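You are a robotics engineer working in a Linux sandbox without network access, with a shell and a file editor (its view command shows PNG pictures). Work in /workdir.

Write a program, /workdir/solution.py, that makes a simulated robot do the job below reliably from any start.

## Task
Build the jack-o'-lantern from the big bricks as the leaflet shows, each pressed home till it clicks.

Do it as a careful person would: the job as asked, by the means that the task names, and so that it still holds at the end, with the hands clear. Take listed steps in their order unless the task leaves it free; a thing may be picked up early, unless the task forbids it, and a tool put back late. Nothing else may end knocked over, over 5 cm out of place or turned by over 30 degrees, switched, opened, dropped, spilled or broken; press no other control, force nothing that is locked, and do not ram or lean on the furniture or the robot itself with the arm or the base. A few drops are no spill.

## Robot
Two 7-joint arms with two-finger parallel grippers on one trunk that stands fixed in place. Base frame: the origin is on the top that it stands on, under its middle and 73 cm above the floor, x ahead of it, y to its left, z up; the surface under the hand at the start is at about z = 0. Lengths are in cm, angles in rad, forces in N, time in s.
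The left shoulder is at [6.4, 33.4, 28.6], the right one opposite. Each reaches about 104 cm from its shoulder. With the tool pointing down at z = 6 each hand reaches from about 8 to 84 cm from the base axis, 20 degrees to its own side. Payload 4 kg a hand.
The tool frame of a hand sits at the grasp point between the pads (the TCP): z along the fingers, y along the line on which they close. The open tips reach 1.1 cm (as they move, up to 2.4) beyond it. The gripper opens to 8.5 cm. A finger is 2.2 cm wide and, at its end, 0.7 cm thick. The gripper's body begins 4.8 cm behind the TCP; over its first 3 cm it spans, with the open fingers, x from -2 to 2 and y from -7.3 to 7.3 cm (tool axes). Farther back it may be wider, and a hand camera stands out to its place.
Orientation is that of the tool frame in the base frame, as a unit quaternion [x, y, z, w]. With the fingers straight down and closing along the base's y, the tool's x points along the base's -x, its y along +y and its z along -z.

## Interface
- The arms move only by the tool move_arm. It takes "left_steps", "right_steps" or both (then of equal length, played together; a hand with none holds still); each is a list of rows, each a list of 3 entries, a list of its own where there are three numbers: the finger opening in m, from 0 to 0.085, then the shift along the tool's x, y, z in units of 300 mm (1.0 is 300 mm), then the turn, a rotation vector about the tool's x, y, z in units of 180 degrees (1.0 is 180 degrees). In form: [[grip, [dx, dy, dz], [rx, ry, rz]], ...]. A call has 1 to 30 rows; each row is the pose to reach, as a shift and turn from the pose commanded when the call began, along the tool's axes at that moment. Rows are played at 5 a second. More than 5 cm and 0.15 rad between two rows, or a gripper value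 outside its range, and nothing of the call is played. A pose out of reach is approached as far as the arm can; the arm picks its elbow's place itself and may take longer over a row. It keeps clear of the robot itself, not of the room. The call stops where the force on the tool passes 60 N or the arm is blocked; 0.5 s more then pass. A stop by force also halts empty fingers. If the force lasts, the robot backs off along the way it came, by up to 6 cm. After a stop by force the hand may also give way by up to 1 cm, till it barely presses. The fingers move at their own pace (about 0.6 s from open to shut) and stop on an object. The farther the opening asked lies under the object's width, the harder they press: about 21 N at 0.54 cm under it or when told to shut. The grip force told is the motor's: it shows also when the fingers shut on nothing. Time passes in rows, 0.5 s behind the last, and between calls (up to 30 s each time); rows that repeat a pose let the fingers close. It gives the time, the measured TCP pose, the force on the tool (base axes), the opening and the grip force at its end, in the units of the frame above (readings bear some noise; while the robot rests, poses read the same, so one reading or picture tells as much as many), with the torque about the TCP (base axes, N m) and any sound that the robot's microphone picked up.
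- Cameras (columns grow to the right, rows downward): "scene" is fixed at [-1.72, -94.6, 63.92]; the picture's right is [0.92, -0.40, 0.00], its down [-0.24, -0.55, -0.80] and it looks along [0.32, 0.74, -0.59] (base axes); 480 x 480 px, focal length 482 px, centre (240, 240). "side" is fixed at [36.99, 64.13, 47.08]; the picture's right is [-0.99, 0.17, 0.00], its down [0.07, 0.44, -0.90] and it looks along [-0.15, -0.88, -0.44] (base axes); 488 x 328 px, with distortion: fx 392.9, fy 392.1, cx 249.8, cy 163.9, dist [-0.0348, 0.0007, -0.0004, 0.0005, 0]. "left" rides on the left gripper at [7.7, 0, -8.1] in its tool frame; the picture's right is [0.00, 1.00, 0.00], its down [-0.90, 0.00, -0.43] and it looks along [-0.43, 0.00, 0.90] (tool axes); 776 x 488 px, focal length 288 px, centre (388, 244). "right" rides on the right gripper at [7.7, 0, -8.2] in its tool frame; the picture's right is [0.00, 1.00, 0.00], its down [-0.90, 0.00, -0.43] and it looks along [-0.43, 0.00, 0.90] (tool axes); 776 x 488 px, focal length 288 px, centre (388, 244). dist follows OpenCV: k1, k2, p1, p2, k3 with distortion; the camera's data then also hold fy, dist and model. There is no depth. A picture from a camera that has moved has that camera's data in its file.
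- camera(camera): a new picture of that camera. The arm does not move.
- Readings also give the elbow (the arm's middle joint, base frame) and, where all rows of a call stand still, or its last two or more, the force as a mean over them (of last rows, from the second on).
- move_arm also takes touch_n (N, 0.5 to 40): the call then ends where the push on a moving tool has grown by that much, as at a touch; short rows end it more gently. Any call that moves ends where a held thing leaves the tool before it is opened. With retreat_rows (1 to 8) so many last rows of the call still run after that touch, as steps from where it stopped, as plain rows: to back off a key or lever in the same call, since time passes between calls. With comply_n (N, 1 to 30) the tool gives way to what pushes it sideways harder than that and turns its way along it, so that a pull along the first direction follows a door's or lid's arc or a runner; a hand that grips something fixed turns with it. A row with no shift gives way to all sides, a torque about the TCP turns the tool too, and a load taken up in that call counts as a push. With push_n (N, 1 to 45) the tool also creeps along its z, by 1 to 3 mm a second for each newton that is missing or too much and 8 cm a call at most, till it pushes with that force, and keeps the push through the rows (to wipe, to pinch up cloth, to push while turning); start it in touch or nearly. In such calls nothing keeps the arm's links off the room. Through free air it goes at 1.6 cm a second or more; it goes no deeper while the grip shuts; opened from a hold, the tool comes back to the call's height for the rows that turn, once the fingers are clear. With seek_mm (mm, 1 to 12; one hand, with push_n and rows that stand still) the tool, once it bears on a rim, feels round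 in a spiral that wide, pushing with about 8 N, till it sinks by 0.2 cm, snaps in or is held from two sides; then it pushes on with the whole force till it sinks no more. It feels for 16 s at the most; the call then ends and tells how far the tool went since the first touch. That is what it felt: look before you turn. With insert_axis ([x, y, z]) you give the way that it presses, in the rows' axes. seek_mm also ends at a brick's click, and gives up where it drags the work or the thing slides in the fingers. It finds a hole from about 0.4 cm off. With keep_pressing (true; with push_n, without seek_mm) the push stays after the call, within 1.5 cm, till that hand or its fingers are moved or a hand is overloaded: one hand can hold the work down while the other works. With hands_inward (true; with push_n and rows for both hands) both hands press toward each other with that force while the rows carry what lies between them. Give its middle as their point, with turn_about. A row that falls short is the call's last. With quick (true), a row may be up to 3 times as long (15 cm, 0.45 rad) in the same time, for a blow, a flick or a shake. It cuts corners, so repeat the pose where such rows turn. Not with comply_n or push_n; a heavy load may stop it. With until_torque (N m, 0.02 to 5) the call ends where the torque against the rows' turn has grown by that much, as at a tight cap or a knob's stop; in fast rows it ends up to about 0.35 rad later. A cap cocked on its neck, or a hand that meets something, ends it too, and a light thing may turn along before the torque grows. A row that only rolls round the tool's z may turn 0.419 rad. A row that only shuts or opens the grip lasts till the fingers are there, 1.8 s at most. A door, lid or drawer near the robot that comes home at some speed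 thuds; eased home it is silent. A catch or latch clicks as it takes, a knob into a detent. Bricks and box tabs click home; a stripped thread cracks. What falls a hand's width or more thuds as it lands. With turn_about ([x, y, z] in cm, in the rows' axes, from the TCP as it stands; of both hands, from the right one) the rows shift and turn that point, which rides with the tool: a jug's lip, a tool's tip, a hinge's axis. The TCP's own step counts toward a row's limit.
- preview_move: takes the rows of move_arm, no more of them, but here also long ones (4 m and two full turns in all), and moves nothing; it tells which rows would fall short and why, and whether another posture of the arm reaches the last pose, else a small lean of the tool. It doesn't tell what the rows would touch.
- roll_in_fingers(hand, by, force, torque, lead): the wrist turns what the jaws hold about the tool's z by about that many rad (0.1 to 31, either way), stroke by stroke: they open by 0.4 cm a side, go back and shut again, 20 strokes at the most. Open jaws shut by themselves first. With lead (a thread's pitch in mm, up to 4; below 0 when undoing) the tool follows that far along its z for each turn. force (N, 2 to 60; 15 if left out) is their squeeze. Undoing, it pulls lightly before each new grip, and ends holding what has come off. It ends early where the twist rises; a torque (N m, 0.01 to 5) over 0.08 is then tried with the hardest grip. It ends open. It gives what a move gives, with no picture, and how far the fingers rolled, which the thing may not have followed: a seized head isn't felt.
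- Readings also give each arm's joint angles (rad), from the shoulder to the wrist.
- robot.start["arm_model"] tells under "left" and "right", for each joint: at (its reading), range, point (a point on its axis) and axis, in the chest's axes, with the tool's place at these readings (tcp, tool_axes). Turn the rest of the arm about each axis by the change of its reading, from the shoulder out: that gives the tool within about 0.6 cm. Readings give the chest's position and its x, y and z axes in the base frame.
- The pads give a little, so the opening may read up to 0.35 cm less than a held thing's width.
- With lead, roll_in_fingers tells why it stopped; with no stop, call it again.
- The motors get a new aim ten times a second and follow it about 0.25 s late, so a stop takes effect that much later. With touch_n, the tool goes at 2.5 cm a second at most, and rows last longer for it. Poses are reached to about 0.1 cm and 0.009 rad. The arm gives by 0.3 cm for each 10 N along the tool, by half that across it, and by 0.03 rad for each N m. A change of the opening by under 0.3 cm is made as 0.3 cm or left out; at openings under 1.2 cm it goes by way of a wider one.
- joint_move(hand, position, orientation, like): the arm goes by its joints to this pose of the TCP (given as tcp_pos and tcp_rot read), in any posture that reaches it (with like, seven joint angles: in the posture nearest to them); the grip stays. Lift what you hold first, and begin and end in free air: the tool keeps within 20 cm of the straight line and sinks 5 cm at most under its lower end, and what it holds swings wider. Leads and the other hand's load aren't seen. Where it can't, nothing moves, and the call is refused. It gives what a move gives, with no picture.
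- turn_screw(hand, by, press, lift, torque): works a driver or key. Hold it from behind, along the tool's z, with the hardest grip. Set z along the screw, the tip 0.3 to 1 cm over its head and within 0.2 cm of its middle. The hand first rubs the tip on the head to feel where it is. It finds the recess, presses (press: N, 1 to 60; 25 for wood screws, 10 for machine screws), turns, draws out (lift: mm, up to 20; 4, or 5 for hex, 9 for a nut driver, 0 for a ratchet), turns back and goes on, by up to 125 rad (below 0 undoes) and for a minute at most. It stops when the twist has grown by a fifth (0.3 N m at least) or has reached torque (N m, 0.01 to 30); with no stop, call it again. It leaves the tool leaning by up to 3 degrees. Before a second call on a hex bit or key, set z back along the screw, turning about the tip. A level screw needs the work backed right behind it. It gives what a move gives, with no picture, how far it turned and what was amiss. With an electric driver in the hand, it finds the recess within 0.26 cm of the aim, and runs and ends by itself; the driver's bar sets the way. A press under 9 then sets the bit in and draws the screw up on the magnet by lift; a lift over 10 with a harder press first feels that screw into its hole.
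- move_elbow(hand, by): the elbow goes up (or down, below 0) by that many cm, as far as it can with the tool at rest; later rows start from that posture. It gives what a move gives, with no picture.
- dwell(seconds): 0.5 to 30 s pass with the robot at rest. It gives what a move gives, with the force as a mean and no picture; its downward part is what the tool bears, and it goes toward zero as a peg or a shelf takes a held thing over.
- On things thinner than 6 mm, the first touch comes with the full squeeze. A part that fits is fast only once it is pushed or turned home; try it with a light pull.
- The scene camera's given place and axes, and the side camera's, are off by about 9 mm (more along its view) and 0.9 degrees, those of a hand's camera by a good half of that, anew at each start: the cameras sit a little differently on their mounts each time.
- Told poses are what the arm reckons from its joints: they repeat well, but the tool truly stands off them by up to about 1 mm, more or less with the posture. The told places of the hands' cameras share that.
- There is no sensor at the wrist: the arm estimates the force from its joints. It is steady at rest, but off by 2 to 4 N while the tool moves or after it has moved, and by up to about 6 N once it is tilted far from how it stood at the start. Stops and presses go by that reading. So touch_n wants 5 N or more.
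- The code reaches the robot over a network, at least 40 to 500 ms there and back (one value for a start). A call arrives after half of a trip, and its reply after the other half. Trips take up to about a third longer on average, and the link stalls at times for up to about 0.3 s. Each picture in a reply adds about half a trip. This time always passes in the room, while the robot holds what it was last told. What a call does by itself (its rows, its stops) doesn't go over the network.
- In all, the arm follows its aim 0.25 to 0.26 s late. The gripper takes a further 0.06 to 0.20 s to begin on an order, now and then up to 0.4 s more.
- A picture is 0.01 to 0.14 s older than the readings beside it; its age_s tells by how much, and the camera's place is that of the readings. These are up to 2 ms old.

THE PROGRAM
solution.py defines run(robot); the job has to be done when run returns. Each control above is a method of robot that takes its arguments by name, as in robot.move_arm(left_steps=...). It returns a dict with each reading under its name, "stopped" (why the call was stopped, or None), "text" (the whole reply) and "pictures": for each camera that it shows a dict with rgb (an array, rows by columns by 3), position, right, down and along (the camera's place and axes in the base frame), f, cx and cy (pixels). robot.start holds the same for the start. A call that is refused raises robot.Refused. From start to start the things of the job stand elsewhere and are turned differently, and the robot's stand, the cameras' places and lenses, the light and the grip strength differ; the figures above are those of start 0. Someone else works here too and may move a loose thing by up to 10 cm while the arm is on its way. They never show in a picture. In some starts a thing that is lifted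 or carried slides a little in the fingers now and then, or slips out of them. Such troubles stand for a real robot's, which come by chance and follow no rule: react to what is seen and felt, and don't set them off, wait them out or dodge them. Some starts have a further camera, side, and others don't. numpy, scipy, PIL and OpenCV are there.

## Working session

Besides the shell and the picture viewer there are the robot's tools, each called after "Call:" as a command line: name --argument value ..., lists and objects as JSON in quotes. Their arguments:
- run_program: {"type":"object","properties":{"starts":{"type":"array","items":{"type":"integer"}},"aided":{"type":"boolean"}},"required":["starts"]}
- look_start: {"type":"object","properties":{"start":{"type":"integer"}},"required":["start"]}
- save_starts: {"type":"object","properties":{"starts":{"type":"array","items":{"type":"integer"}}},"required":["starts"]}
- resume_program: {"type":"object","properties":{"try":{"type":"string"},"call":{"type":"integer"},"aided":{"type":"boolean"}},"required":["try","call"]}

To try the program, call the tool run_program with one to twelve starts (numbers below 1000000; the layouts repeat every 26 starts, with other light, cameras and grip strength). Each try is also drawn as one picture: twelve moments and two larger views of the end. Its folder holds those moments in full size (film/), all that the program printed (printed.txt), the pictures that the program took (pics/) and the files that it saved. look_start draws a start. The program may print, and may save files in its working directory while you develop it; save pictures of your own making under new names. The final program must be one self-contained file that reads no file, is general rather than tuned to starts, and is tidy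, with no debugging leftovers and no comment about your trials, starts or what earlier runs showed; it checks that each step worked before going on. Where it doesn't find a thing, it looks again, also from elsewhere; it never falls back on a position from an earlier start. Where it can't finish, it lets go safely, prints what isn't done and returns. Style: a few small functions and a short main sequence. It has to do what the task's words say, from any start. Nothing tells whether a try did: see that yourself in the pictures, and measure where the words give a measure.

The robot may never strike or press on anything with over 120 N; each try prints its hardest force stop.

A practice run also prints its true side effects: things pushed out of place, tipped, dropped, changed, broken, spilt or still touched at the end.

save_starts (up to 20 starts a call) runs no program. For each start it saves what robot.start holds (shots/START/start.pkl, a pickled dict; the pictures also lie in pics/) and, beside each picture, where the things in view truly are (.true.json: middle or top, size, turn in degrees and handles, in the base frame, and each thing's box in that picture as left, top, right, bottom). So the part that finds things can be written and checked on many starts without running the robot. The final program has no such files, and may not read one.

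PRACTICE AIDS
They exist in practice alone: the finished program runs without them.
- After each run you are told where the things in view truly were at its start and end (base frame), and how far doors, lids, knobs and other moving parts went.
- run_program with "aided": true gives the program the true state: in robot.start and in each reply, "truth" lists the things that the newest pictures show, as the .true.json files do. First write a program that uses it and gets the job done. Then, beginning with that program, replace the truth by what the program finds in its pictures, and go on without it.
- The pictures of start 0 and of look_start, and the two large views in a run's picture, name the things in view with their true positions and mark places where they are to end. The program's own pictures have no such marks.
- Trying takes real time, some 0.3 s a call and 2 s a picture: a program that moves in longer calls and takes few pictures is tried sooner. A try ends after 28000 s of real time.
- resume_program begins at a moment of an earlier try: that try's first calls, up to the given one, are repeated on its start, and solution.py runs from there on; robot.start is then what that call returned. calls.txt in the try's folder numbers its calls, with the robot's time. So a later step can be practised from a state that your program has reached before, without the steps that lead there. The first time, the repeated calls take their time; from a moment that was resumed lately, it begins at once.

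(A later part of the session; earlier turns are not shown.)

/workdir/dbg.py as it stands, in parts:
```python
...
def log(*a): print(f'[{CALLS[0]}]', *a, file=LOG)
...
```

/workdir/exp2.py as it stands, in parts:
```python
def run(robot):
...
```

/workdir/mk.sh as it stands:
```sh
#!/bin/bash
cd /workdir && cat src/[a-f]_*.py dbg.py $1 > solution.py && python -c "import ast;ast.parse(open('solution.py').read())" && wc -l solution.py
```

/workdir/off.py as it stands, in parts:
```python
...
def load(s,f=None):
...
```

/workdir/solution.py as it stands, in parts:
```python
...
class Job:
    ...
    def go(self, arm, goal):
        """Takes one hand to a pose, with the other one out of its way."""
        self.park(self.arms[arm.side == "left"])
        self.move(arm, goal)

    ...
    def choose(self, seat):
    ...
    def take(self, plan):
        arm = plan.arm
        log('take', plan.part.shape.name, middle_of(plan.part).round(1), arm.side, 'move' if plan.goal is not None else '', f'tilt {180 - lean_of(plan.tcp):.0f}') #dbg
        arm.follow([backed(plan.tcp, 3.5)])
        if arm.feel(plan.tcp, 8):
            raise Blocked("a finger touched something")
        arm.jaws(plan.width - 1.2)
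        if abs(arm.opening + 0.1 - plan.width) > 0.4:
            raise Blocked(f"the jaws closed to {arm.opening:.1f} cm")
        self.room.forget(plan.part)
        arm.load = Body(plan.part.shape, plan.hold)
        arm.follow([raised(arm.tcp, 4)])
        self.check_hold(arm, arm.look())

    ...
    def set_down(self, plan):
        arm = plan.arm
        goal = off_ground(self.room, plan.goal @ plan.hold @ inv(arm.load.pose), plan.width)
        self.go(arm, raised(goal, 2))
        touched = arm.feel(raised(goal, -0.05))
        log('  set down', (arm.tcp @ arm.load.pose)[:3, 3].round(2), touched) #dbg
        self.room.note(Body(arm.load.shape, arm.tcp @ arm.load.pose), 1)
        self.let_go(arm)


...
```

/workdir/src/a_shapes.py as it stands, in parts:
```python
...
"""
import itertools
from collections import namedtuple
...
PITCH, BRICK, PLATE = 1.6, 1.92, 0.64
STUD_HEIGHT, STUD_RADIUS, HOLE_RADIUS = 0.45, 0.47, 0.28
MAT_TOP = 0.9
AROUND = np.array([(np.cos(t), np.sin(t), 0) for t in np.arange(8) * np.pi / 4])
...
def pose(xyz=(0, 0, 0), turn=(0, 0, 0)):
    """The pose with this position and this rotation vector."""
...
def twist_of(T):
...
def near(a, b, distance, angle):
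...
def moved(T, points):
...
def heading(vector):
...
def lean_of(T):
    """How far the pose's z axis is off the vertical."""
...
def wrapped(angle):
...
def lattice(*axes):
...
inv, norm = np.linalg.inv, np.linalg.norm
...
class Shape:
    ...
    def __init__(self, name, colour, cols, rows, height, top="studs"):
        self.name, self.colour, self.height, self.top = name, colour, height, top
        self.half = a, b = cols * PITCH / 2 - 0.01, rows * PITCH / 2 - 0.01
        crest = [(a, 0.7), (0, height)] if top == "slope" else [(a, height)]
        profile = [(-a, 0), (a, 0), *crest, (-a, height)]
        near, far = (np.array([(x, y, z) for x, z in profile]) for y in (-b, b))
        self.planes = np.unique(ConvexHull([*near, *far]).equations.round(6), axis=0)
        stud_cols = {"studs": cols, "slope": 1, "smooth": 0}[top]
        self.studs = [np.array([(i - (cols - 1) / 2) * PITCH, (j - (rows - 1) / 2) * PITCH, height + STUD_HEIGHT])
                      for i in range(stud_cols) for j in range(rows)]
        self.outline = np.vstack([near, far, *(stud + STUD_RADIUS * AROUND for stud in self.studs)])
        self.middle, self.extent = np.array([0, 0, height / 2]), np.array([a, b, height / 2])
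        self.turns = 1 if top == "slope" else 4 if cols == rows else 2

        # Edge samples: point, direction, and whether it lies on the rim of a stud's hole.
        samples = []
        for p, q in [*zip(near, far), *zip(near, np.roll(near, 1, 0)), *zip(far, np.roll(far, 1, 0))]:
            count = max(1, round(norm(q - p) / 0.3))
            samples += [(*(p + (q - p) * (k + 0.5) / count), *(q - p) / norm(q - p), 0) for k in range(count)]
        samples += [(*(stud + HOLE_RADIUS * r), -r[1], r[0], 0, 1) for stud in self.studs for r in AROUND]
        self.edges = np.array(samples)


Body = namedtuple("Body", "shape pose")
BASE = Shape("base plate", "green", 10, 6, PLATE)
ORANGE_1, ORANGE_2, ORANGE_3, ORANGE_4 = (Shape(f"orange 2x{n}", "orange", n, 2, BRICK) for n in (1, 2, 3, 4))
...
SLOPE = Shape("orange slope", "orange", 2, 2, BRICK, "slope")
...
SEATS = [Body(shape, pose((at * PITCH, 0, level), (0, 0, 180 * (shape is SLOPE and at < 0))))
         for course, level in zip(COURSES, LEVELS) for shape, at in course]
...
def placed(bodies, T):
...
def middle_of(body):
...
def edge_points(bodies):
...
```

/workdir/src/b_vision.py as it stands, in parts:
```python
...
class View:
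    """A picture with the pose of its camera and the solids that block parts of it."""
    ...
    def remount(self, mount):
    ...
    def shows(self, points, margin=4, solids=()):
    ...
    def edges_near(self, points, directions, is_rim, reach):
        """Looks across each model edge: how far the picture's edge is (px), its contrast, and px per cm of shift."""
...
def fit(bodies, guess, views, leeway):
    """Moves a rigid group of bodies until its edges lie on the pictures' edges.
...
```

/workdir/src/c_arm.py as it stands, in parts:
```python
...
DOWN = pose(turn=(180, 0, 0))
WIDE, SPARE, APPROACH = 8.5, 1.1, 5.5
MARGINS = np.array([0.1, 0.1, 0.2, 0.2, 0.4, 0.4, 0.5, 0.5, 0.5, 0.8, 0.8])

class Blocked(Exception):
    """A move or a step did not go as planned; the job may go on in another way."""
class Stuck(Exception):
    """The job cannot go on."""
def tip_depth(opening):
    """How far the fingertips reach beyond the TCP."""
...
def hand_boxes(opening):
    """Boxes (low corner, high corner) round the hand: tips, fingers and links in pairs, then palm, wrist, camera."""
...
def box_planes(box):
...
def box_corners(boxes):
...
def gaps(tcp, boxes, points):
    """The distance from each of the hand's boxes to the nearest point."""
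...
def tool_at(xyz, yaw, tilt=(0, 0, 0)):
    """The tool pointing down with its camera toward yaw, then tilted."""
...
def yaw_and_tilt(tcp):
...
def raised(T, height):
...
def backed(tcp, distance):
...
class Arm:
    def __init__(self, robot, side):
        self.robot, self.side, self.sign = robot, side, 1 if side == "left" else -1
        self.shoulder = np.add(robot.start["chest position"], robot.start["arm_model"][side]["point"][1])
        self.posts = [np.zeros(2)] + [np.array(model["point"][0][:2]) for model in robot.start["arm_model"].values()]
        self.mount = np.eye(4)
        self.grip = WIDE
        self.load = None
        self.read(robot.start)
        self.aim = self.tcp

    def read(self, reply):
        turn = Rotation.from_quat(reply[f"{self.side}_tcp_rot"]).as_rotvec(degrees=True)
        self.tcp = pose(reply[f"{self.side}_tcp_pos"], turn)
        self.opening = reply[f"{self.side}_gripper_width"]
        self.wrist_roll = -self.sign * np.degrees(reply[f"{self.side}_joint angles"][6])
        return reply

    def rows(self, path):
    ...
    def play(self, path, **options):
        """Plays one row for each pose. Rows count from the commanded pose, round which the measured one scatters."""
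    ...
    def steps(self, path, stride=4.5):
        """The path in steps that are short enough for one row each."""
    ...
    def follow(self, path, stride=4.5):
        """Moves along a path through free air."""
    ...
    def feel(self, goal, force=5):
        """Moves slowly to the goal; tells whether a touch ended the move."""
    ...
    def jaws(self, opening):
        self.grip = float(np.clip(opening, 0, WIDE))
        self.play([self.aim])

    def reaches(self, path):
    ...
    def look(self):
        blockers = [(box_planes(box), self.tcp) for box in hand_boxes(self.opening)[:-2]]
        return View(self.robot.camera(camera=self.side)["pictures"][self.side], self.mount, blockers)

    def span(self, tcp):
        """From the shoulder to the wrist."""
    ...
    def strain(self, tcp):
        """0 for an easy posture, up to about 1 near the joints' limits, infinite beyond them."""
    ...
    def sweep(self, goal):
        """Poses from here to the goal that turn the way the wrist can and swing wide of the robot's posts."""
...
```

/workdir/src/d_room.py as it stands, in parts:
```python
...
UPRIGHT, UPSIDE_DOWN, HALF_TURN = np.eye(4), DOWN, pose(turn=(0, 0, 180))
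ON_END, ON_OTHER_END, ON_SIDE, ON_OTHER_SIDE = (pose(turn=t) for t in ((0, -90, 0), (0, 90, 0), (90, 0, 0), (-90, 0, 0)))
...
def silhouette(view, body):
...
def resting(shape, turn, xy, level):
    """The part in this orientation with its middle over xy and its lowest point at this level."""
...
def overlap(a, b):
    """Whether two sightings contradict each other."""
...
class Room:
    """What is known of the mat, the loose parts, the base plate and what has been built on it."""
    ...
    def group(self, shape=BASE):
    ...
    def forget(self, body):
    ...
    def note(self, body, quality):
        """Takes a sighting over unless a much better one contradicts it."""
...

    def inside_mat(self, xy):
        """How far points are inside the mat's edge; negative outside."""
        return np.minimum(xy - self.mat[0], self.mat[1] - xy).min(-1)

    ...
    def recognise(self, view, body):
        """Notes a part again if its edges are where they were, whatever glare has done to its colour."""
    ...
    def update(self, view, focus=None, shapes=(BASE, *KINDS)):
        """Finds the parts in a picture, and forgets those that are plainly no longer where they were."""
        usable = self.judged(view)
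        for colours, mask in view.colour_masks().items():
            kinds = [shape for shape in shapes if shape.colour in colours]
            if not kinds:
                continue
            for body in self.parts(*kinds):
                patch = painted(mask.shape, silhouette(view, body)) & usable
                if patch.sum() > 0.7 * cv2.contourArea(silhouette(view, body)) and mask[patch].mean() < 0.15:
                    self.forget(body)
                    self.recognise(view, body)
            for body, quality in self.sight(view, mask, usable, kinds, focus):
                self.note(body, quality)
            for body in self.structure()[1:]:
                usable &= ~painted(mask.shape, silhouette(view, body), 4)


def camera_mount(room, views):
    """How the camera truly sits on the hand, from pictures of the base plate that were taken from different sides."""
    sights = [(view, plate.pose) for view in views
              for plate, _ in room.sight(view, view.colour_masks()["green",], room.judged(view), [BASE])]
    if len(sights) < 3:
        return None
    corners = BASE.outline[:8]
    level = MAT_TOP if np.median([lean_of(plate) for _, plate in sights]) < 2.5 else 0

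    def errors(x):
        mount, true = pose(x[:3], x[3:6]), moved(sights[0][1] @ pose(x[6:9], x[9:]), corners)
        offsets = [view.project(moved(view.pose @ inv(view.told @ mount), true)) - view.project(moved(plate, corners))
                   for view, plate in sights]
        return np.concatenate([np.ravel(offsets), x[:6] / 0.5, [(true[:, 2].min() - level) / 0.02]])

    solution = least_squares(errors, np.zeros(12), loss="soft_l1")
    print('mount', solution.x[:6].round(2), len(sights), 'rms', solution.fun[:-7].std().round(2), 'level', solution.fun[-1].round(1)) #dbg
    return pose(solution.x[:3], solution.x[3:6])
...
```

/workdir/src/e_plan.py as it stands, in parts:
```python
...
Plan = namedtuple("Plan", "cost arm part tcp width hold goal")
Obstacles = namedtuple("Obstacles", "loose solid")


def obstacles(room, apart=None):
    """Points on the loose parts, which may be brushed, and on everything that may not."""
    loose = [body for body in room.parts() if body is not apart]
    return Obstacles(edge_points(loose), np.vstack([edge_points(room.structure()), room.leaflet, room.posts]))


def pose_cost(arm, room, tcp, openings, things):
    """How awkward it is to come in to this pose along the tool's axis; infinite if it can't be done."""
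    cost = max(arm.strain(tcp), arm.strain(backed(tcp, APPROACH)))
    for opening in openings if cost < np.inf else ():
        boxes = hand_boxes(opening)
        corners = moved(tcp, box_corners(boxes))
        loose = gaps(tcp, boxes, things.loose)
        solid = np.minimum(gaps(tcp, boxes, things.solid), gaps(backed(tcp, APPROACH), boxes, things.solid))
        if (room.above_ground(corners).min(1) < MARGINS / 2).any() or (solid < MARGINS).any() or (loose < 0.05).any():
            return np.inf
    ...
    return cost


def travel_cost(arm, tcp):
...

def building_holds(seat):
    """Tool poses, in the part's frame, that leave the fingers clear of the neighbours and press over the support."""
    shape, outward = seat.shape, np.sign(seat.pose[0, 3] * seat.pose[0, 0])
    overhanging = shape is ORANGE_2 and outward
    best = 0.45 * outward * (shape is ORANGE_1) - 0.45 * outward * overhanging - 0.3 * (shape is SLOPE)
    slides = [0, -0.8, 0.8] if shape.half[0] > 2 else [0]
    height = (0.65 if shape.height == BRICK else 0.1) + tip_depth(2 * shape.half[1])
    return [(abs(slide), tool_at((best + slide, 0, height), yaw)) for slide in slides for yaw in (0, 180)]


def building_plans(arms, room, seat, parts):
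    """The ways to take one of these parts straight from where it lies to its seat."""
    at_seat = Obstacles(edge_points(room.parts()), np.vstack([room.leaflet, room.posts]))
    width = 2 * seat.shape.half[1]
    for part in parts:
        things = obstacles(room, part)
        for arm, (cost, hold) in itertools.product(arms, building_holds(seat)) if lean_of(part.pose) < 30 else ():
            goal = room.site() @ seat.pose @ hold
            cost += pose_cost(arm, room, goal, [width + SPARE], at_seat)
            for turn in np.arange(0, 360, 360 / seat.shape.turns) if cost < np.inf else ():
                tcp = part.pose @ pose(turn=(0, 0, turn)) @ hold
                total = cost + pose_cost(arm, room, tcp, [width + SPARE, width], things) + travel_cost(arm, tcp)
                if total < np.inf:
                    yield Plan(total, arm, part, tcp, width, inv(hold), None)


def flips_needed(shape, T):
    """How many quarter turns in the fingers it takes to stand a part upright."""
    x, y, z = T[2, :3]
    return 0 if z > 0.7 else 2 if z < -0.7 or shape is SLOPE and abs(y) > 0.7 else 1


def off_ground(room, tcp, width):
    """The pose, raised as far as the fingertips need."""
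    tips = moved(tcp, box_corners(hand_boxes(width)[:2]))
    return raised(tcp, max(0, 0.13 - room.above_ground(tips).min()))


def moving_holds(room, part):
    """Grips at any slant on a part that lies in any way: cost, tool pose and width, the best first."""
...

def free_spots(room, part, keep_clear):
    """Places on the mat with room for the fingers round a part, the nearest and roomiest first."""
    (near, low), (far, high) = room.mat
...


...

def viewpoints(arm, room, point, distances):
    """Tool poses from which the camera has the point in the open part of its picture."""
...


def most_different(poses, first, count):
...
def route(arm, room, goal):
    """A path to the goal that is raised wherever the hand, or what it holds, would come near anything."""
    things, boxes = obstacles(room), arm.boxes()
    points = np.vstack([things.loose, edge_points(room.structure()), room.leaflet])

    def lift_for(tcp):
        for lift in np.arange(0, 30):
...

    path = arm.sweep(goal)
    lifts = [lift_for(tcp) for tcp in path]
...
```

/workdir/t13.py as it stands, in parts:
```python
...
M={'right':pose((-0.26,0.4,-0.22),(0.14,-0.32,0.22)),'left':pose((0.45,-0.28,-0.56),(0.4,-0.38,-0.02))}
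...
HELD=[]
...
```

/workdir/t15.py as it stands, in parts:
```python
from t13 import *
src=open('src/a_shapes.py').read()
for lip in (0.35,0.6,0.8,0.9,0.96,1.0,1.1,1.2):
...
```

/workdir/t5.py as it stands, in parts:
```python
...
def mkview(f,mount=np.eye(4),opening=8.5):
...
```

```bash
cd /workdir
cat > t16.py <<'EOF'
from t13 import *
def model(shape,q):
    dw,dh,ds,dr=q
    e=shape.edges; P=e[:,:3].copy(); rim=e[:,6]>0
    for k in (0,1):
        on=~rim&(abs(abs(P[:,k])-shape.half[k])<1e-6); P[on,k]+=np.sign(P[on,k])*dw
    top=(P[:,2]>shape.height-1e-6); P[top,2]+=dh; P[rim,2]+=ds
    P[rim,0]+=e[rim,4]*dr; P[rim,1]-=e[rim,3]*dr
    return P
def collect(shape,T,v):
    e=shape.edges; use=v.shows(moved(T,e[:,:3]),solids=[(shape.planes,T)])
    P=moved(T,e[use,:3]); D=e[use,3:6]@T[:3,:3].T
    off,c,g=v.edges_near(P,D,e[use,6]>0,1.5)
    ok=(c>0.5)&(abs(off)<1.2); idx=np.flatnonzero(use)[ok]
    return idx,off[ok],g[ok]@T[:3,:3]
def solve(items,prior,tag):
    N=np.zeros((4,4)); b=np.zeros(4); R=[]
    for shape,T,v in items:
        idx,off,g=collect(shape,T,v); P=shape.edges[idx,:3]
        A=np.hstack([g,np.radians(np.cross(P,g))])
        B=np.column_stack([((model(shape,np.eye(4)[k])-shape.edges[:,:3])[idx]*g).sum(1) for k in range(4)])
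        w=1/(1+(off/0.5)**2)/0.3**2
        H=A.T@(A*w[:,None])+np.diag(1/np.square(prior)); C=A.T@(B*w[:,None]); 
        N+=B.T@(B*w[:,None])-C.T@np.linalg.solve(H,C); b+=B.T@(off*w)-C.T@np.linalg.solve(H,A.T@(off*w))
        R.append((H,C,A.T@(off*w),T,v))
    q=np.linalg.solve(N+np.eye(4),b)
    d=np.mean([(inv(v.tcp)@T)[:3,:3]@np.linalg.solve(H,r-C@q)[:3] for H,C,r,T,v in R],0)
    print(tag,len(items),'dw,dh,ds,dr',q.round(3),'+-',np.sqrt(np.diag(inv(N+np.eye(4)))).round(3),'shift(tool)',d.round(3))
lee=(1,1,1,.3,1,.7)
for side in ('left','right'):
    it=[(s.shape,fit([Body(s.shape,np.eye(4))],v.tcp@h,[v],lee).pose,v) for s,V,h in HELD if s.shape.colour in('orange','yellow') and s.shape is not SLOPE for v in V if side in v.name]
    solve(it,lee,'bricks '+side)
fs=[f for f in sorted(glob.glob(d+'*.png')) if '/000_' not in f][10:22]
for side in ('left','right'):
    it=[]
    for f in [f for f in fs if side in f]+([d+'084_left.png',d+'087_left.png'] if side=='left' else []):
        v=mkview(f,M[side],8.5 if f in fs else 3.15)
        if f not in fs: v.blockers.append((ORANGE_3.planes,v.tcp@HELD[0][2]))
        it.append((BASE,fit([Body(BASE,np.eye(4))],pose((31,-23.6,.9),(0,0,-89)),[v],(1,1,1,2,2,3)).pose,v))
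    solve(it,(1,1,1,2,2,3),'plate '+side)
EOF
python t16.py; python - <<'EOF'
import json
t=json.load(open(sorted(__import__('glob').glob('/workdir/shots/0/pics/*scene*.true.json'))[0]))
print(t[:3] if isinstance(t,list) else t)
EOF
```

```text
bricks left 12 dw,dh,ds,dr [-0.009  0.001 -0.019  0.007] +- [0.002 0.005 0.002 0.001] shift(tool) [ 0.034  0.005 -0.047]
bricks right 21 dw,dh,ds,dr [-0.011  0.005 -0.021  0.007] +- [0.001 0.004 0.002 0.001] shift(tool) [ 0.04  -0.002 -0.053]
plate left 8 dw,dh,ds,dr [-0.005 -0.006 -0.01  -0.005] +- [0.001 0.007 0.003 0.   ] shift(tool) [ 0.003  0.    -0.025]
plate right 6 dw,dh,ds,dr [ 0.007 -0.133  0.009 -0.003] +- [0.001 0.012 0.003 0.001] shift(tool) [-0.006  0.001 -0.114]
{'time_s': 0.0, 'things': [{'name': 'green base plate', 'centre': [31.0, -23.6, 1.4], 'size': [16.0, 9.6, 1.1], 'yaw': -89.0, 'tilt': 0, 'foot_top_z': [0.9, 2.0], 'box': [216, 226, 291, 283]}, {'name': 'orange two-by-three brick', 'centre': [41.5, -49.2, 2.1], 'size': [4.8, 3.2, 2.3], 'yaw': -165.0, 'tilt': 0, 'foot_top_z': [0.9, 3.2], 'box': [350, 302, 383, 331]}, {'name': 'orange two-by-three brick', 'centre': [20.0, -48.6, 2.1], 'size': [4.8, 3.2, 2.3], 'yaw': 137.0, 'tilt': 0, 'foot_top_z': [0.9, 3.2], 'box': [238, 339, 272, 368]}, {'name': 'orange two-by-two brick', 'centre': [19.7, -54.7, 2.1], 'size': [3.2, 3.2, 2.3], 'yaw': 11.0, 'tilt': 0, 'foot_top_z': [0.9, 3.2], 'box': [256, 368, 285, 398]}, {'name': 'black two-by-four brick', 'centre': [45.1, -3.3, 2.1], 'size': [6.4, 3.2, 2.3], 'yaw': -41.0, 'tilt': 0, 'foot_top_z': [0.9, 3.2], 'box': [255, 181, 283, 198]}, {'name': 'orange two-by-two brick', 'centre': [44.9, -37.0, 2.1], 'size': [3.2, 3.2, 2.3], 'yaw': -45.0, 'tilt': 0, 'foot_top_z': [0.9, 3.2], 'box': [334, 260, 354, 281]}, {'name': 'orange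 two-by-three brick', 'centre': [21.1, -16.5, 2.1], 'size': [4.8, 3.2, 2.3], 'yaw': 133.0, 'tilt': 0, 'foot_top_z': [0.9, 3.2], 'box': [182, 234, 210, 254]}, {'name': 'yellow two-by-two brick', 'centre': [46.7, -30.7, 2.1], 'size': [3.2, 3.2, 2.3], 'yaw': -16.0, 'tilt': 0, 'foot_top_z': [0.9, 3.2], 'box': [325, 241, 345, 259]}, {'name': 'orange two-by-three brick', 'centre': [27.0, -50.7, 2.1], 'size': [4.8, 3.2, 2.3], 'yaw': 167.0, 'tilt': 0, 'foot_top_z': [0.9, 3.2], 'box': [282, 336, 316, 362]}, {'name': 'orange one-by-two brick', 'centre': [30.3, 5.8, 2.1], 'size': [3.2, 1.6, 2.3], 'yaw': 6.0, 'tilt': 0, 'foot_top_z': [0.9, 3.2], 'box': [194, 179, 208, 192]}, {'name': 'black two-by-two brick', 'centre': [32.9, -6.4, 2.1], 'size': [3.2, 3.2, 2.3], 'yaw': 58.0, 'tilt': 0, 'foot_top_z': [0.9, 3.2], 'box': [221, 200, 237, 215]}, {'name': 'orange two-by-two brick', 'centre': [47.6, -51.3, 2.1], 'size': [3.2, 3.2, 2.3], 'yaw': 120.0, 'tilt': 0, 'foot_top_z': [0.9, 3.2], 'box': [389, 302, 415, 326]}, {'name': 'black two-by-two brick', 'centre': [23.6, -1.3, 2.1], 'size': [3.2, 3.2, 2.3], 'yaw': 69.0, 'tilt': 0, 'foot_top_z': [0.9, 3.2], 'box': [177, 198, 192, 213]}, {'name': 'orange one-by-two brick', 'centre': [18.2, -1.6, 2.1], 'size': [3.2, 1.6, 2.3], 'yaw': 46.0, 'tilt': 0, 'foot_top_z': [0.9, 3.2], 'box': [157, 204, 170, 219]}, {'name': 'orange two-by-two sloped brick', 'centre': [20.7, -8.8, 2.1], 'size': [3.2, 3.2, 2.3], 'yaw': 180.0, 'tilt': 0, 'foot_top_z': [0.9, 3.2], 'box': [174, 217, 192, 234]}, {'name': 'orange two-by-four brick', 'centre': [46.3, 13.2, 2.1], 'size': [6.4, 3.2, 2.3], 'yaw': 81.0, 'tilt': 0, 'foot_top_z': [0.9, 3.2], 'box': [238, 151, 255, 170]}]}
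```

```bash
cd /workdir && python - <<'EOF'
p='src/a_shapes.py'; s=open(p).read()
s=s.replace("STUD_HEIGHT, STUD_RADIUS, HOLE_RADIUS = 0.45, 0.47, 0.28","STUD_HEIGHT, STUD_RADIUS, HOLE_RADIUS = 0.43, 0.47, 0.28")
s=s.replace("cols * PITCH / 2 - 0.01, rows * PITCH / 2 - 0.01","cols * PITCH / 2 - 0.02, rows * PITCH / 2 - 0.02")
open(p,'w').write(s)

p='src/c_arm.py'; s=open(p).read()
s=s.replace("WIDE, SPARE, APPROACH = 8.5, 1.1, 5.5\n","WIDE, SPARE, SQUEEZE, APPROACH = 8.5, 1.1, 1.2, 5.5\nGIVE = 0.06  # cm for each N along the tool\n")
s=s.replace('''        self.load = None
        self.read''','''        self.load = None
        self.clicked = False
        self.read''')
s=s.replace('''        self.wrist_roll = -self.sign''','''        self.force = -np.dot(reply[f"{self.side}_ft_force"], self.tcp[:3, 2])
        self.clicked |= "click" in reply["text"]
        self.wrist_roll = -self.sign''')
s=s.replace('''        self.play([self.aim])
''','''        self.read(self.robot.move_arm(**{f"{self.side}_steps": self.rows([self.aim])}))

    def push(self, force):
        self.play([self.aim] * 4, push_n=force)
        self.aim = backed(self.tcp, -GIVE * max(self.force, 0))
''')
s=s.replace('''        blockers = [(box_planes(box), self.tcp) for box in hand_boxes(self.opening)[:-2]]
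        return View(self.robot.camera(camera=self.side)["pictures"][self.side], self.mount, blockers)
''','''        """Takes a picture; what the hand holds is found in it again and then masked like the fingers."""
        picture = self.read(self.robot.camera(camera=self.side))["pictures"][self.side]
        view = View(picture, self.mount, [(box_planes(box), self.tcp) for box in hand_boxes(self.opening)[:-2]])
        if self.load:
            self.find_load(view)
            view.blockers.append((self.load.shape.planes, self.tcp @ self.load.pose))
        return view

    def lost_load(self):
        return self.opening < self.grip + SQUEEZE / 2

    def find_load(self, view):
        shape, hold = self.load
        across = abs(hold[1, :3]) > 0.7
        leeway = [*np.where(across, 0.1, 0.3), *np.where(across, 4, 0.7)]
        best = None
        for x, z, pitch in itertools.product((0, 0.5, -0.5), (0, 0.5, -0.5, 1), (0, 12, -12, 25, -25)):
            guess = self.tcp @ pose((x, 0, z + 1.8), (0, pitch, 0)) @ pose((0, 0, -1.8)) @ hold
            result = fit([Body(shape, np.eye(4))], guess, [view], leeway)
            if best is None or result.found - result.missing > best.found - best.missing + 8:
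                best = result
            if best.share > 0.8:
                break
        self.sure = best.share > 0.45
        log('  hold', twist_of(inv(self.tcp @ hold) @ best.pose).round(2), round(best.share, 2), best.found, self.opening) #dbg
        if self.sure:
            self.load = Body(shape, inv(self.tcp) @ best.pose)
''')
s=s.replace("        self.clicked = False\n","        self.sure = self.clicked = False\n")
open(p,'w').write(s)

p='src/d_room.py'; s=open(p).read()
s=s.replace('''    def inside_mat(self, xy):''','''    def set_site(self, site, quality=np.inf):
        self.forget(Body(BASE, site))
        self.note(Body(BASE, site), quality)

    def inside_mat(self, xy):''')
s=s.replace("                if patch.sum() > 0.7 * cv2.contourArea(silhouette(view, body)) and mask[patch].mean() < 0.15:",
"                in_view = patch.sum() > 0.7 * cv2.contourArea(silhouette(view, body))\n                if body.shape is not BASE and in_view and mask[patch].mean() < 0.15:")
open(p,'w').write(s)

p='src/e_plan.py'; s=open(p).read()
old=s[s.index("def obstacles("):s.index("def pose_cost(")]
s=s.replace(old,'''def obstacles(room, apart=None, later=()):
    """Points on the loose parts, which may be brushed, and on everything that may not."""
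    loose = [body for body in room.parts() if body is not apart]
    structure = room.structure() + placed(later, room.site())
    return Obstacles(edge_points(loose), np.vstack([edge_points(structure), room.leaflet, room.posts]))


''')
old=s[s.index("def building_holds("):s.index("def flips_needed(")]
s=s.replace(old,'''def building_holds(seat):
    """Tool poses, in the part's frame, that leave the fingers clear of the neighbours and press over the support."""
    shape, outward = seat.shape, np.sign(seat.pose[0, 3] * seat.pose[0, 0])
    best = {ORANGE_1: 0.5, ORANGE_2: -0.35, SLOPE: -0.25}.get(shape, 0) * outward
    slides = [0, -0.8, 0.8] if shape.half[0] > 2 else [0]
    height = (0.65 if shape.height == BRICK else 0.1) + tip_depth(2 * shape.half[1])
    return [(abs(slide), tool_at((best + slide, 0, height), yaw)) for slide in slides for yaw in (0, 180)]


def seat_holds(arms, room, site, seat):
    """The arms and holds with which a seat can be reached, with their costs."""
    things = Obstacles(np.empty((0, 3)), np.vstack([room.leaflet, room.posts]))
    for arm, (cost, hold) in itertools.product(arms, building_holds(seat)):
        cost += pose_cost(arm, room, site @ seat.pose @ hold, [2 * seat.shape.half[1] + SPARE], things)
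        if cost < np.inf:
            yield cost, arm, hold


def building_plans(room, part, holds, later=()):
    """The ways to take a part straight from where it lies to a seat that is reached with these holds."""
    things, width = obstacles(room, part, later), 2 * part.shape.half[1]
    for (cost, arm, hold), turn in itertools.product(holds, np.arange(0, 360, 360 / part.shape.turns)):
        tcp = part.pose @ pose(turn=(0, 0, turn)) @ hold
        if lean_of(part.pose) < 30:
            cost += pose_cost(arm, room, tcp, [width + SPARE, width], things) + travel_cost(arm, tcp)
            if cost < np.inf:
                yield Plan(cost, arm, part, tcp, width, inv(hold), None)


def next_holds(arms, room, shape):
    """The holds for the next seat of this kind; all of them as long as that seat is out of reach."""
    seat = next(seat for seat in SEATS[len(room.built):] + SEATS if seat.shape is shape)
    return list(seat_holds(arms, room, room.site(), seat)) or [(cost, arm, hold) for arm in arms
                                                               for cost, hold in building_holds(seat)]


''')
old=s[s.index("def free_spots("):s.index("def viewpoints(")]
s=s.replace(old,'''def free_spots(room, part, keep_clear=()):
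    """Places on the mat with room for the fingers round a part, the nearest and roomiest first."""
    (near_edge, low), (far_edge, high) = room.mat
    spots = lattice(np.arange(near_edge + 4, far_edge - 6, 2), np.arange(low + 5, high - 5, 2))
    round_site = moved(room.site(), lattice(np.arange(-11, 12), np.arange(-7, 8), [0]))
    taken = np.vstack([obstacles(room, part).loose, round_site, *keep_clear])
    space = cKDTree(taken[:, :2]).query(spots)[0] - norm(part.shape.half)
    cost = norm(spots - middle_of(part)[:2], axis=1) / 30 + (4 - space).clip(0) / 2
    return [spots[k] for k in np.argsort(cost) if space[k] > 1.5]


def setting_down(arm, room, part, hold, width, spots, holds):
    """A tool pose that leaves a held part where it is easier to take, with its cost; None if there is none."""
    things = obstacles(room, part)
    spots = [xy for xy in spots if norm(xy - arm.shoulder[:2]) < 75
             and any(32 < norm(xy - builder.shoulder[:2]) < 64 for _, builder, _ in holds)]
    ways = [rest for rest in (UPRIGHT, ON_END, ON_OTHER_END, ON_SIDE, ON_OTHER_SIDE)
            if (rest @ inv(hold))[2, 2] < -0.48 and abs((rest @ inv(hold))[2, 1]) < 0.3
            and flips_needed(part.shape, rest) <= flips_needed(part.shape, part.pose)]
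    for rest, xy in itertools.product(sorted(ways, key=lambda rest: flips_needed(part.shape, rest)), spots[:40]):
        bodies = [resting(part.shape, pose(turn=(0, 0, yaw)) @ rest, xy, MAT_TOP) for yaw in range(0, 360, 30)]
        goals = [off_ground(room, body.pose @ inv(hold), width) for body in bodies]
        for goal in sorted(goals, key=lambda T: arm.strain(T) + travel_cost(arm, T))[:4]:
            cost = pose_cost(arm, room, goal, [width + SPARE], things)
            if cost < 1 and (rest is not UPRIGHT or any(building_plans(room, Body(part.shape, goal @ hold), holds))):
                return cost + 3 * flips_needed(part.shape, rest), goal
    return None


def moving_plans(arms, room, part, keep_clear=()):
    """A few ways to take a part and put it down somewhere better."""
    things, spots, holds = obstacles(room, part), free_spots(room, part, keep_clear), next_holds(arms, room, part.shape)
    grips = []
    for (cost, aligned, roll, width), arm in itertools.product(moving_holds(room, part), arms):
        tcp = off_ground(room, aligned @ pose((0, 0, 2)) @ pose(turn=(roll, 0, 0)) @ pose((0, 0, -2)), width)
        cost += pose_cost(arm, room, tcp, [width + SPARE, width], things) + travel_cost(arm, tcp)
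        if cost < np.inf:
            grips.append(Plan(cost, arm, part, tcp, width, inv(aligned) @ part.pose, None))
    left = flips_needed(part.shape, part.pose)
    plans = []
    for plan in sorted(grips, key=lambda plan: plan.cost)[:60]:
        end = setting_down(plan.arm, room, part, plan.hold, plan.width, spots, holds)
        if end:
            plans.append(plan._replace(cost=plan.cost + end[0], goal=end[1]))
        if sum(plan.cost < 3 * max(left, 1) + 1 for plan in plans) >= 3:
            break
    return plans


def levelled(site):
    return pose((*site[:2, 3], MAT_TOP), (0, 0, heading(site[:3, 0])))


def good_site(arms, room, site, margin):
    """Whether the plate lies flat, bears a push on the whole wall, and has all seats in easy reach."""
    footprint = moved(site, lattice((-6.4, 6.4), (-1.6, 1.6), [0]))
    if lean_of(site) > 2 or room.inside_mat(footprint[:, :2]).min() < 0.5 + 5 * margin:
        return False
    return all(any(cost < 1.3 - margin for cost, _, _ in seat_holds(arms, room, site, seat)) for seat in SEATS)


def swept(site, shift):
    """Points on the ground that the plate passes over."""
    area = moved(site, lattice(np.linspace(-8, 8, 17), np.linspace(-4.8, 4.8, 11), [0]))
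    return np.vstack([area + shift * share for share in np.linspace(0.2, 1, 5)])


def lying_on(room, area):
    tree = cKDTree(area[:, :2])
    return [part for part in room.parts() if tree.query(edge_points([part])[:, :2])[0].min() < 0.8]


def plate_shift(arms, room):
    """The shortest way to a good site that crosses the fewest parts."""
    site = levelled(room.site())
    shifts = [shift for shift in lattice(np.arange(-20, 21, 2.0), np.arange(-20, 21, 2.0), [0])
              if room.inside_mat(moved(pose(shift) @ site, BASE.outline)[:, :2]).min() > 0.5]
    for shift in sorted(shifts, key=lambda shift: norm(shift) + 5 * len(lying_on(room, swept(site, shift)))):
        if good_site(arms, room, pose(shift) @ site, 0.6):
            return shift
    raise Stuck("there is no place to build")


def dragging_plans(arms, room, shift):
    """Ways to set two fingertips between the plate's studs, where it lies over the mat, and to draw it along."""
    things, site = Obstacles(obstacles(room).loose, np.vstack([room.leaflet, room.posts])), room.site()
    for arm, spot, yaw, pitch in itertools.product(arms, lattice(np.arange(-4, 5), np.arange(-2, 3)) * PITCH,
                                                   range(0, 360, 90), (0, 25, -25, 40, -40)):
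        tips = site @ tool_at((*spot, PLATE + 1.1 * abs(np.sin(np.radians(pitch)))), yaw)
        under = moved(tips, lattice([0], (-PITCH, PITCH), [0]))
        depth = room.inside_mat(under[:, :2]).min()
        if depth < -1 or (abs(moved(inv(site), under)[:, :2]) > BASE.half - 1).any():
            continue
        tcp = backed(tool_at(tips[:3, 3], heading(tips[:3, 0])) @ pose(turn=(0, pitch, 0)), tip_depth(DRAG_OPENING))
        cost = (pitch / 40) ** 2 + max(0, 2 - depth) + norm(spot) / 8
        cost += sum(pose_cost(arm, room, raised(pose(shift * share) @ tcp, 0.3), [DRAG_OPENING], things) for share in (0, 1))
        if cost < np.inf:
            yield Plan(cost, arm, None, tcp, DRAG_OPENING, None, pose(shift) @ tcp)


''')
s=s.replace('Obstacles = namedtuple("Obstacles", "loose solid")\n','Obstacles = namedtuple("Obstacles", "loose solid")\nDRAG_OPENING = 2.5\n')
old=s[s.index("    def lift_for(tcp):"):s.index("    path = arm.sweep(goal)")]
s=s.replace(old,'''    top = edge_points(room.structure())[:, 2].max()

    def lift_for(tcp):
        floor = max(4, top + 0.5) if norm(tcp[:2, 3] - room.site()[:2, 3]) < 20 else 4
        for lift in np.arange(0, 30):
            at = raised(tcp, lift)
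            if gaps(at, boxes, points).min() > 1.5 and moved(at, box_corners(boxes))[..., 2].min() > floor:
                return lift
        return 0

''').replace("room.leaflet])\n\n    top =","room.leaflet])\n    top =")
open(p,'w').write(s)
EOF
cat > src/f_job.py <<'EOF'


# ---------------------------------------------------------------- the job

NUDGES = [(0, 0), (-0.06, 0), (0.06, 0), (0, 0.06), (0, -0.06), (-0.12, 0), (0.12, 0), (0, 0)]


class Job:
    def __init__(self, robot):
        self.arms = [Arm(robot, side) for side in ("left", "right")]
        self.active = self.arms[0]
        self.room = None

    # Moving and looking

    def move(self, arm, goal):
        self.active = arm
        arm.follow(route(arm, self.room, goal) if self.room else arm.sweep(goal))

    def park(self, arm):
        goal = tool_at((20, 68 * arm.sign, 28), 60 * arm.sign)
        if norm(arm.tcp[:3, 3] - goal[:3, 3]) > 3:
            self.move(arm, goal)

    def go(self, arm, goal):
        """Takes one hand to a pose, with the other one out of its way."""
        self.park(self.arms[arm.side == "left"])
        self.move(arm, goal)

    def overview(self, arm):
        for y in (64, 50, 36, 22, 8):
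            self.go(arm, tool_at((32, y * arm.sign, 24), 90 * arm.sign))
            yield arm.look()

    def views_of(self, arm, point, count):
        """Pictures of a point from sides that differ as much as possible."""
        places = most_different(list(viewpoints(arm, self.room, point, (13, 20))), arm.tcp, count)
        for tcp in sorted(places, key=lambda T: wrapped(yaw_and_tilt(T)[0] - heading(arm.span(T)))):
            arm.grip = arm.grip if arm.load else WIDE
            self.go(arm, tcp)
            yield arm.look()

    def look_at(self, point, count):
        arm = min(self.arms, key=lambda arm: (not arm.load, abs(norm(point[:2] - arm.shoulder[:2]) - 40)))
        for view in self.views_of(arm, np.append(point[:2], MAT_TOP), count):
            self.room.update(view)

    def search(self, shape):
        """Looks over the table, patch by patch, until a part of this kind is found."""
        (near_edge, low), (far_edge, high) = self.room.mat
        patches = lattice(np.linspace(near_edge - 6, far_edge - 4, 3), np.linspace(low, high, 6))
        for patch in sorted(patches, key=lambda patch: norm(patch - self.active.tcp[:2, 3])):
            self.look_at(patch, 2)
            if self.room.parts(shape):
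                return
        raise Stuck(f"no {shape.name} was found")

    def calibrate(self, arm):
        views = list(self.views_of(arm, self.room.site()[:3, 3], 6))
        for _ in range(2):
            mount = camera_mount(self.room, views)
            if mount is not None:
                arm.mount = mount
            for view in views:
                view.remount(arm.mount)
        return views

    def get_ready(self):
        """Finds the mat and the base plate, calibrates the cameras on the plate, then finds the parts."""
        for arm in self.arms:
            arm.follow([raised(arm.tcp, 34 - arm.tcp[2, 3])])
            arm.follow(arm.sweep(tool_at((26, 60 * arm.sign, 34), 60 * arm.sign)))
        pictures = [(arm, view) for arm in self.arms for view in self.overview(arm)]
        views = [view for _, view in pictures]
        room = Room(views, self.arms[0].posts)
        for view in views:
            room.update(view, shapes=[BASE])
        self.room = room
        close_views = [view for arm in self.arms[::-1] for view in self.calibrate(arm)]
        for arm, view in pictures:
            view.remount(arm.mount)
        self.room = Room(views, self.arms[0].posts)
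        for view in views + close_views:
            self.room.update(view)
        log('found', [f"{b.shape.name} {middle_of(b).round(1)} {lean_of(b.pose):.0f}" for b, _ in self.room.sightings], self.room.mat.ravel()) #dbg

    # Taking and putting down

    def fetch(self, choose):
        """Takes a part by the chosen plan once a close look has confirmed that plan. Without a plan it does nothing."""
        plan = choose()
        for _ in range(8):
            if plan is None:
                return None
            arm = plan.arm
            arm.grip = plan.width + SPARE
            self.go(arm, backed(plan.tcp, APPROACH))
            view = arm.look()
            self.room.forget(plan.part)
            self.room.update(view, middle_of(plan.part))
            self.room.recognise(view, plan.part)
            if not any(overlap(part, plan.part) for part in self.room.parts()):
                raise Blocked(f"the {plan.part.shape.name} is no longer where it was")
            seen, plan = plan, choose()
            if plan and plan.arm is arm and plan.width == seen.width and near(plan.tcp, seen.tcp, 1.5, 20):
                self.take(plan)
                return plan
        raise Blocked("no way to take a part was confirmed")

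    def take(self, plan):
        arm = plan.arm
        log('take', plan.part.shape.name, middle_of(plan.part).round(1), arm.side, 'move' if plan.goal is not None else '', f'tilt {180 - lean_of(plan.tcp):.0f} lean {lean_of(plan.part.pose):.0f} cost {plan.cost:.1f}') #dbg
        arm.follow([backed(plan.tcp, 3.5)])
        if arm.feel(plan.tcp, 8):
            raise Blocked("a finger touched something")
        arm.jaws(plan.width - SQUEEZE)
        self.room.forget(plan.part)
        if abs(arm.opening - plan.width) > 0.4:
            raise Blocked(f"the jaws did not close on the {plan.part.shape.name}")
        arm.load = Body(plan.part.shape, plan.hold)
        arm.follow([raised(arm.tcp, 3)], 1.5)
        arm.look()

    def let_go(self, arm):
        arm.jaws(arm.opening + 0.9)
        arm.load = None
        arm.follow([backed(arm.tcp, 4)], 1.5)

    def set_down(self, arm, place):
        """Lowers the held part to this pose, or until it touches, and leaves it there."""
        self.go(arm, raised(place @ inv(arm.load.pose), 2.5))
        arm.look()
        touched = arm.feel(raised(off_ground(self.room, place @ inv(arm.load.pose), arm.opening), -0.05))
        log('  set down', (arm.tcp @ arm.load.pose)[:3, 3].round(2), round(lean_of(place)), touched) #dbg
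        self.room.note(Body(arm.load.shape, place), 1)
        self.let_go(arm)

    def put_away(self, arm):
        shape, hold = arm.load
        part = Body(shape, arm.tcp @ hold)
        end = setting_down(arm, self.room, part, hold, arm.opening, free_spots(self.room, part),
                           next_holds(self.arms, self.room, shape))
        if end is None:
            raise Stuck(f"there is no room to put the {shape.name} down")
        self.set_down(arm, end[1] @ hold)

    def moving_plan(self, parts, keep_clear=()):
        for part in sorted(parts, key=lambda part: norm(middle_of(part) - self.active.tcp[:3, 3])):
            plans = moving_plans(self.arms, self.room, part, keep_clear)
            if plans:
                return min(plans, key=lambda plan: plan.cost)
        return None

    def clear(self, in_the_way, keep_clear=()):
        """Moves away those of the parts in the way that can be taken."""
        for _ in range(len(in_the_way()) + 2):
            plan = self.fetch(lambda: self.moving_plan(in_the_way(), keep_clear))
            if plan is None:
                return
            self.set_down(plan.arm, plan.goal @ plan.hold)

    # The site

    def drag_plate(self, shift):
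        for share in (1, 0.6, 0.3):
            plan = min(dragging_plans(self.arms, self.room, shift * share), key=lambda plan: plan.cost, default=None)
            if plan:
                break
        else:
            raise Stuck("the base plate is out of reach")
        arm = plan.arm
        log('drag', shift, share, arm.side, plan.tcp[:3, 3].round(1), f'tilt {180 - lean_of(plan.tcp):.0f} cost {plan.cost:.1f}') #dbg
        arm.grip = plan.width
        self.go(arm, backed(plan.tcp, APPROACH))
        arm.follow([raised(plan.tcp, 1.5)])
        if not arm.feel(raised(plan.tcp, -2)):
            raise Blocked("the fingertips missed the base plate")
        log('  touch', arm.tcp[:3, 3].round(2), arm.force) #dbg
        start = raised(arm.tcp, -0.3)
        arm.play(arm.steps([start, pose(shift * share) @ start], 1.2)[:30])
        log('  dragged', arm.tcp[:3, 3].round(2), arm.force) #dbg
        arm.follow([raised(arm.tcp, 5)], 1.5)
        self.room.set_site(pose(shift * share) @ levelled(self.room.site()), 0)
        self.look_at(self.room.site()[:3, 3], 2)

    def crowding(self):
        """The parts near the site that the hand could not take from beside the finished wall."""
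        room = self.room
        return [part for part in room.parts() if norm(middle_of(part) - room.site()[:3, 3]) < 15
                and not any(building_plans(room, part, next_holds(self.arms, room, part.shape),
                                           SEATS[:max(k for k, seat in enumerate(SEATS) if seat.shape is part.shape)]))]

    def prepare_site(self):
        room = self.room
        for _ in range(5):
            log('site', room.site()[:3, 3].round(1), round(heading(room.site()[:3, 0])), round(lean_of(room.site()), 1)) #dbg
            if good_site(self.arms, room, room.site(), 0):
                return self.clear(self.crowding)
            shift = plate_shift(self.arms, room)
            area = swept(room.site(), shift)
            self.clear(lambda: lying_on(room, area), [area])
            self.drag_plate(shift)
        raise Stuck("the base plate could not be brought to a good place")

    # Building

    def plan_for(self, seat):
        """The best plan toward filling a seat: with a part as it lies, else by moving it, else by moving its neighbours."""
        room = self.room
        parts, holds = room.parts(seat.shape), list(seat_holds(self.arms, room, room.site(), seat))
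        plans = [plan for part in parts for plan in building_plans(room, part, holds)]
        if plans:
            return min(plans, key=lambda plan: plan.cost)
        around = [middle_of(part) + radius * AROUND for part in parts for radius in (3, 6)]
        return self.moving_plan(parts) or parts and self.moving_plan(lying_on(room, np.vstack(around)), around) or None

    def line_up(self, arm, seat):
        """Finds the held part and the structure in one picture; returns the tool pose that would seat the part."""
        room, view = self.room, arm.look()
        if not arm.sure:
            raise Blocked(f"the {seat.shape.name} is not seen in the fingers")
        guesses = [levelled(room.site()) @ pose(PITCH * way) for way in (np.zeros(3), *AROUND[::2])]
        best = max((fit(room.group(), guess, [view], (1, 1, 0.15, 0.4, 0.4, 5)) for guess in guesses),
                   key=lambda result: result.found - result.missing)
        log('  site', twist_of(inv(levelled(room.site())) @ best.pose).round(2), round(best.share, 2), best.found) #dbg
        if best.share < 0.6:
            raise Blocked("the structure is not where it was")
        room.set_site(best.pose)
        return best.pose @ seat.pose @ inv(arm.load.pose)

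    def bring(self, plan, seat):
        """Carries the part to just over its seat, coming down a little away from its neighbours."""
        arm, room = plan.arm, self.room
        self.go(arm, raised(room.site() @ seat.pose @ inv(plan.hold), 3.6))
        goal = self.line_up(arm, seat)
        if not near(plan.hold, arm.load.pose, 0.5, 6):
            raise Blocked(f"the {seat.shape.name} has slid in the fingers")
        beside = [other.pose[0, 3] for other in room.built if other.pose[2, 3] == seat.pose[2, 3]]
        away = pose(0.2 * room.site()[:3, 0] * (np.sign(seat.pose[0, 3] - beside[0]) if beside else 0))
        arm.follow([away @ raised(goal, 3)])
        if arm.feel(away @ raised(goal, 0.8)):
            raise Blocked("something is in the way over the seat")

    def sink(self, arm, seat):
        """Sets the part onto the studs; where it rests on their tops, lifts it and tries a little to one side."""
        for nudge in NUDGES:
            goal = self.line_up(arm, seat) @ pose((*nudge, 0))
            arm.play([raised(goal, height) for height in (0.65, 0.65, *np.arange(0.58, -0.15, -0.08))])
            log('  down', nudge, twist_of(inv(goal) @ arm.tcp).round(2), round(arm.force, 1), arm.clicked) #dbg
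            for force in (11, 16):
                if not arm.clicked and (force < 12 or arm.tcp[2, 3] < goal[2, 3] + 0.2):
                    arm.push(force)
                    log('  push', force, twist_of(inv(goal) @ arm.tcp).round(2), round(arm.force, 1), arm.clicked) #dbg
            if arm.clicked or arm.tcp[2, 3] < goal[2, 3] + 0.2:
                return
            arm.follow([raised(goal, 0.9)], 0.3)
        raise Blocked(f"the {seat.shape.name} did not go onto the studs")

    def press(self, arm, seat, hold):
        """Presses on the part with the fingertips, harder and harder, until it clicks."""
        top = self.room.site() @ seat.pose @ inv(hold)
        top[2, 3] = moved(self.room.site() @ seat.pose, seat.shape.outline)[:, 2].max() + tip_depth(0.9)
        arm.jaws(0.9)
        arm.follow([raised(top, 0.8)])
        for force in (12, 22, 30, 38, 45, 45):
            if not arm.clicked:
                arm.push(force)
                log('  press', force, twist_of(inv(top) @ arm.tcp).round(2), round(arm.force, 1), arm.clicked) #dbg
        arm.follow([raised(top, 3)], 1.5)

    def add(self, seat):
        for _ in range(12):
            plan = self.fetch(lambda: self.plan_for(seat))
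            if plan is None:
                self.search(seat.shape)
            elif plan.goal is not None:
                self.set_down(plan.arm, plan.goal @ plan.hold)
            else:
                break
        else:
            raise Stuck(f"no {seat.shape.name} could be taken")
        arm = plan.arm
        self.bring(plan, seat)
        arm.clicked = False
        self.sink(arm, seat)
        self.let_go(arm)
        if not arm.clicked:
            self.press(arm, seat, plan.hold)
        if not arm.clicked:
            raise Stuck(f"the {seat.shape.name} did not click")
        self.room.built.append(seat)
        log('BUILT', len(self.room.built)) #dbg

    # Trouble

    def back_off(self):
        """Frees the hand that was last at work."""
        arm = self.active
        if arm.load and arm.lost_load():
            arm.load = None
        if not arm.load:
            arm.jaws(arm.opening + 0.9)
        arm.play(arm.steps([raised(backed(arm.tcp, 3), 2)], 1.5))

    def insist(self, step, *arguments):
        """Tries a step; after a mishap, looks at the place anew, empties the hand and tries again."""
        trouble = None
        for _ in range(8):
            try:
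                if trouble:
                    spot = self.active.tcp[:3, 3]
                    self.back_off()
                    self.room.set_site(self.room.site(), 0)
                    self.look_at(spot, 2)
                    for arm in self.arms:
                        if arm.load:
                            self.put_away(arm)
                return step(*arguments)
            except Blocked as blocked:
                trouble = blocked
                log('TROUBLE', trouble, self.active.tcp[:3, 3].round(1)) #dbg
        raise Stuck(trouble)

    def withdraw(self):
        """Leaves both hands empty and clear of the work."""
        with contextlib.suppress(Blocked, Stuck):
            self.back_off()
            if self.active.load:
                self.put_away(self.active)
        for arm in self.arms:
            with contextlib.suppress(Blocked):
                self.park(arm)


def run(robot):
    job = Job(robot)
    try:
        job.get_ready()
        job.insist(job.prepare_site)
        for seat in SEATS:
            job.insist(job.add, seat)
        print("Done: all parts are in place and have clicked home.")
    except (Blocked, Stuck) as trouble:
        left = SEATS[len(job.room.built) if job.room else 0:]
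        print(f"Not done, as {trouble}. Still to be built: {', '.join(seat.shape.name for seat in left)}.")
    job.withdraw()
EOF
sed -i 's/^import itertools$/import contextlib\nimport itertools/' src/a_shapes.py
sed -i "s/    print('mount', /    log('mount', /" src/d_room.py
./mk.sh
```

```text
1409 solution.py
```

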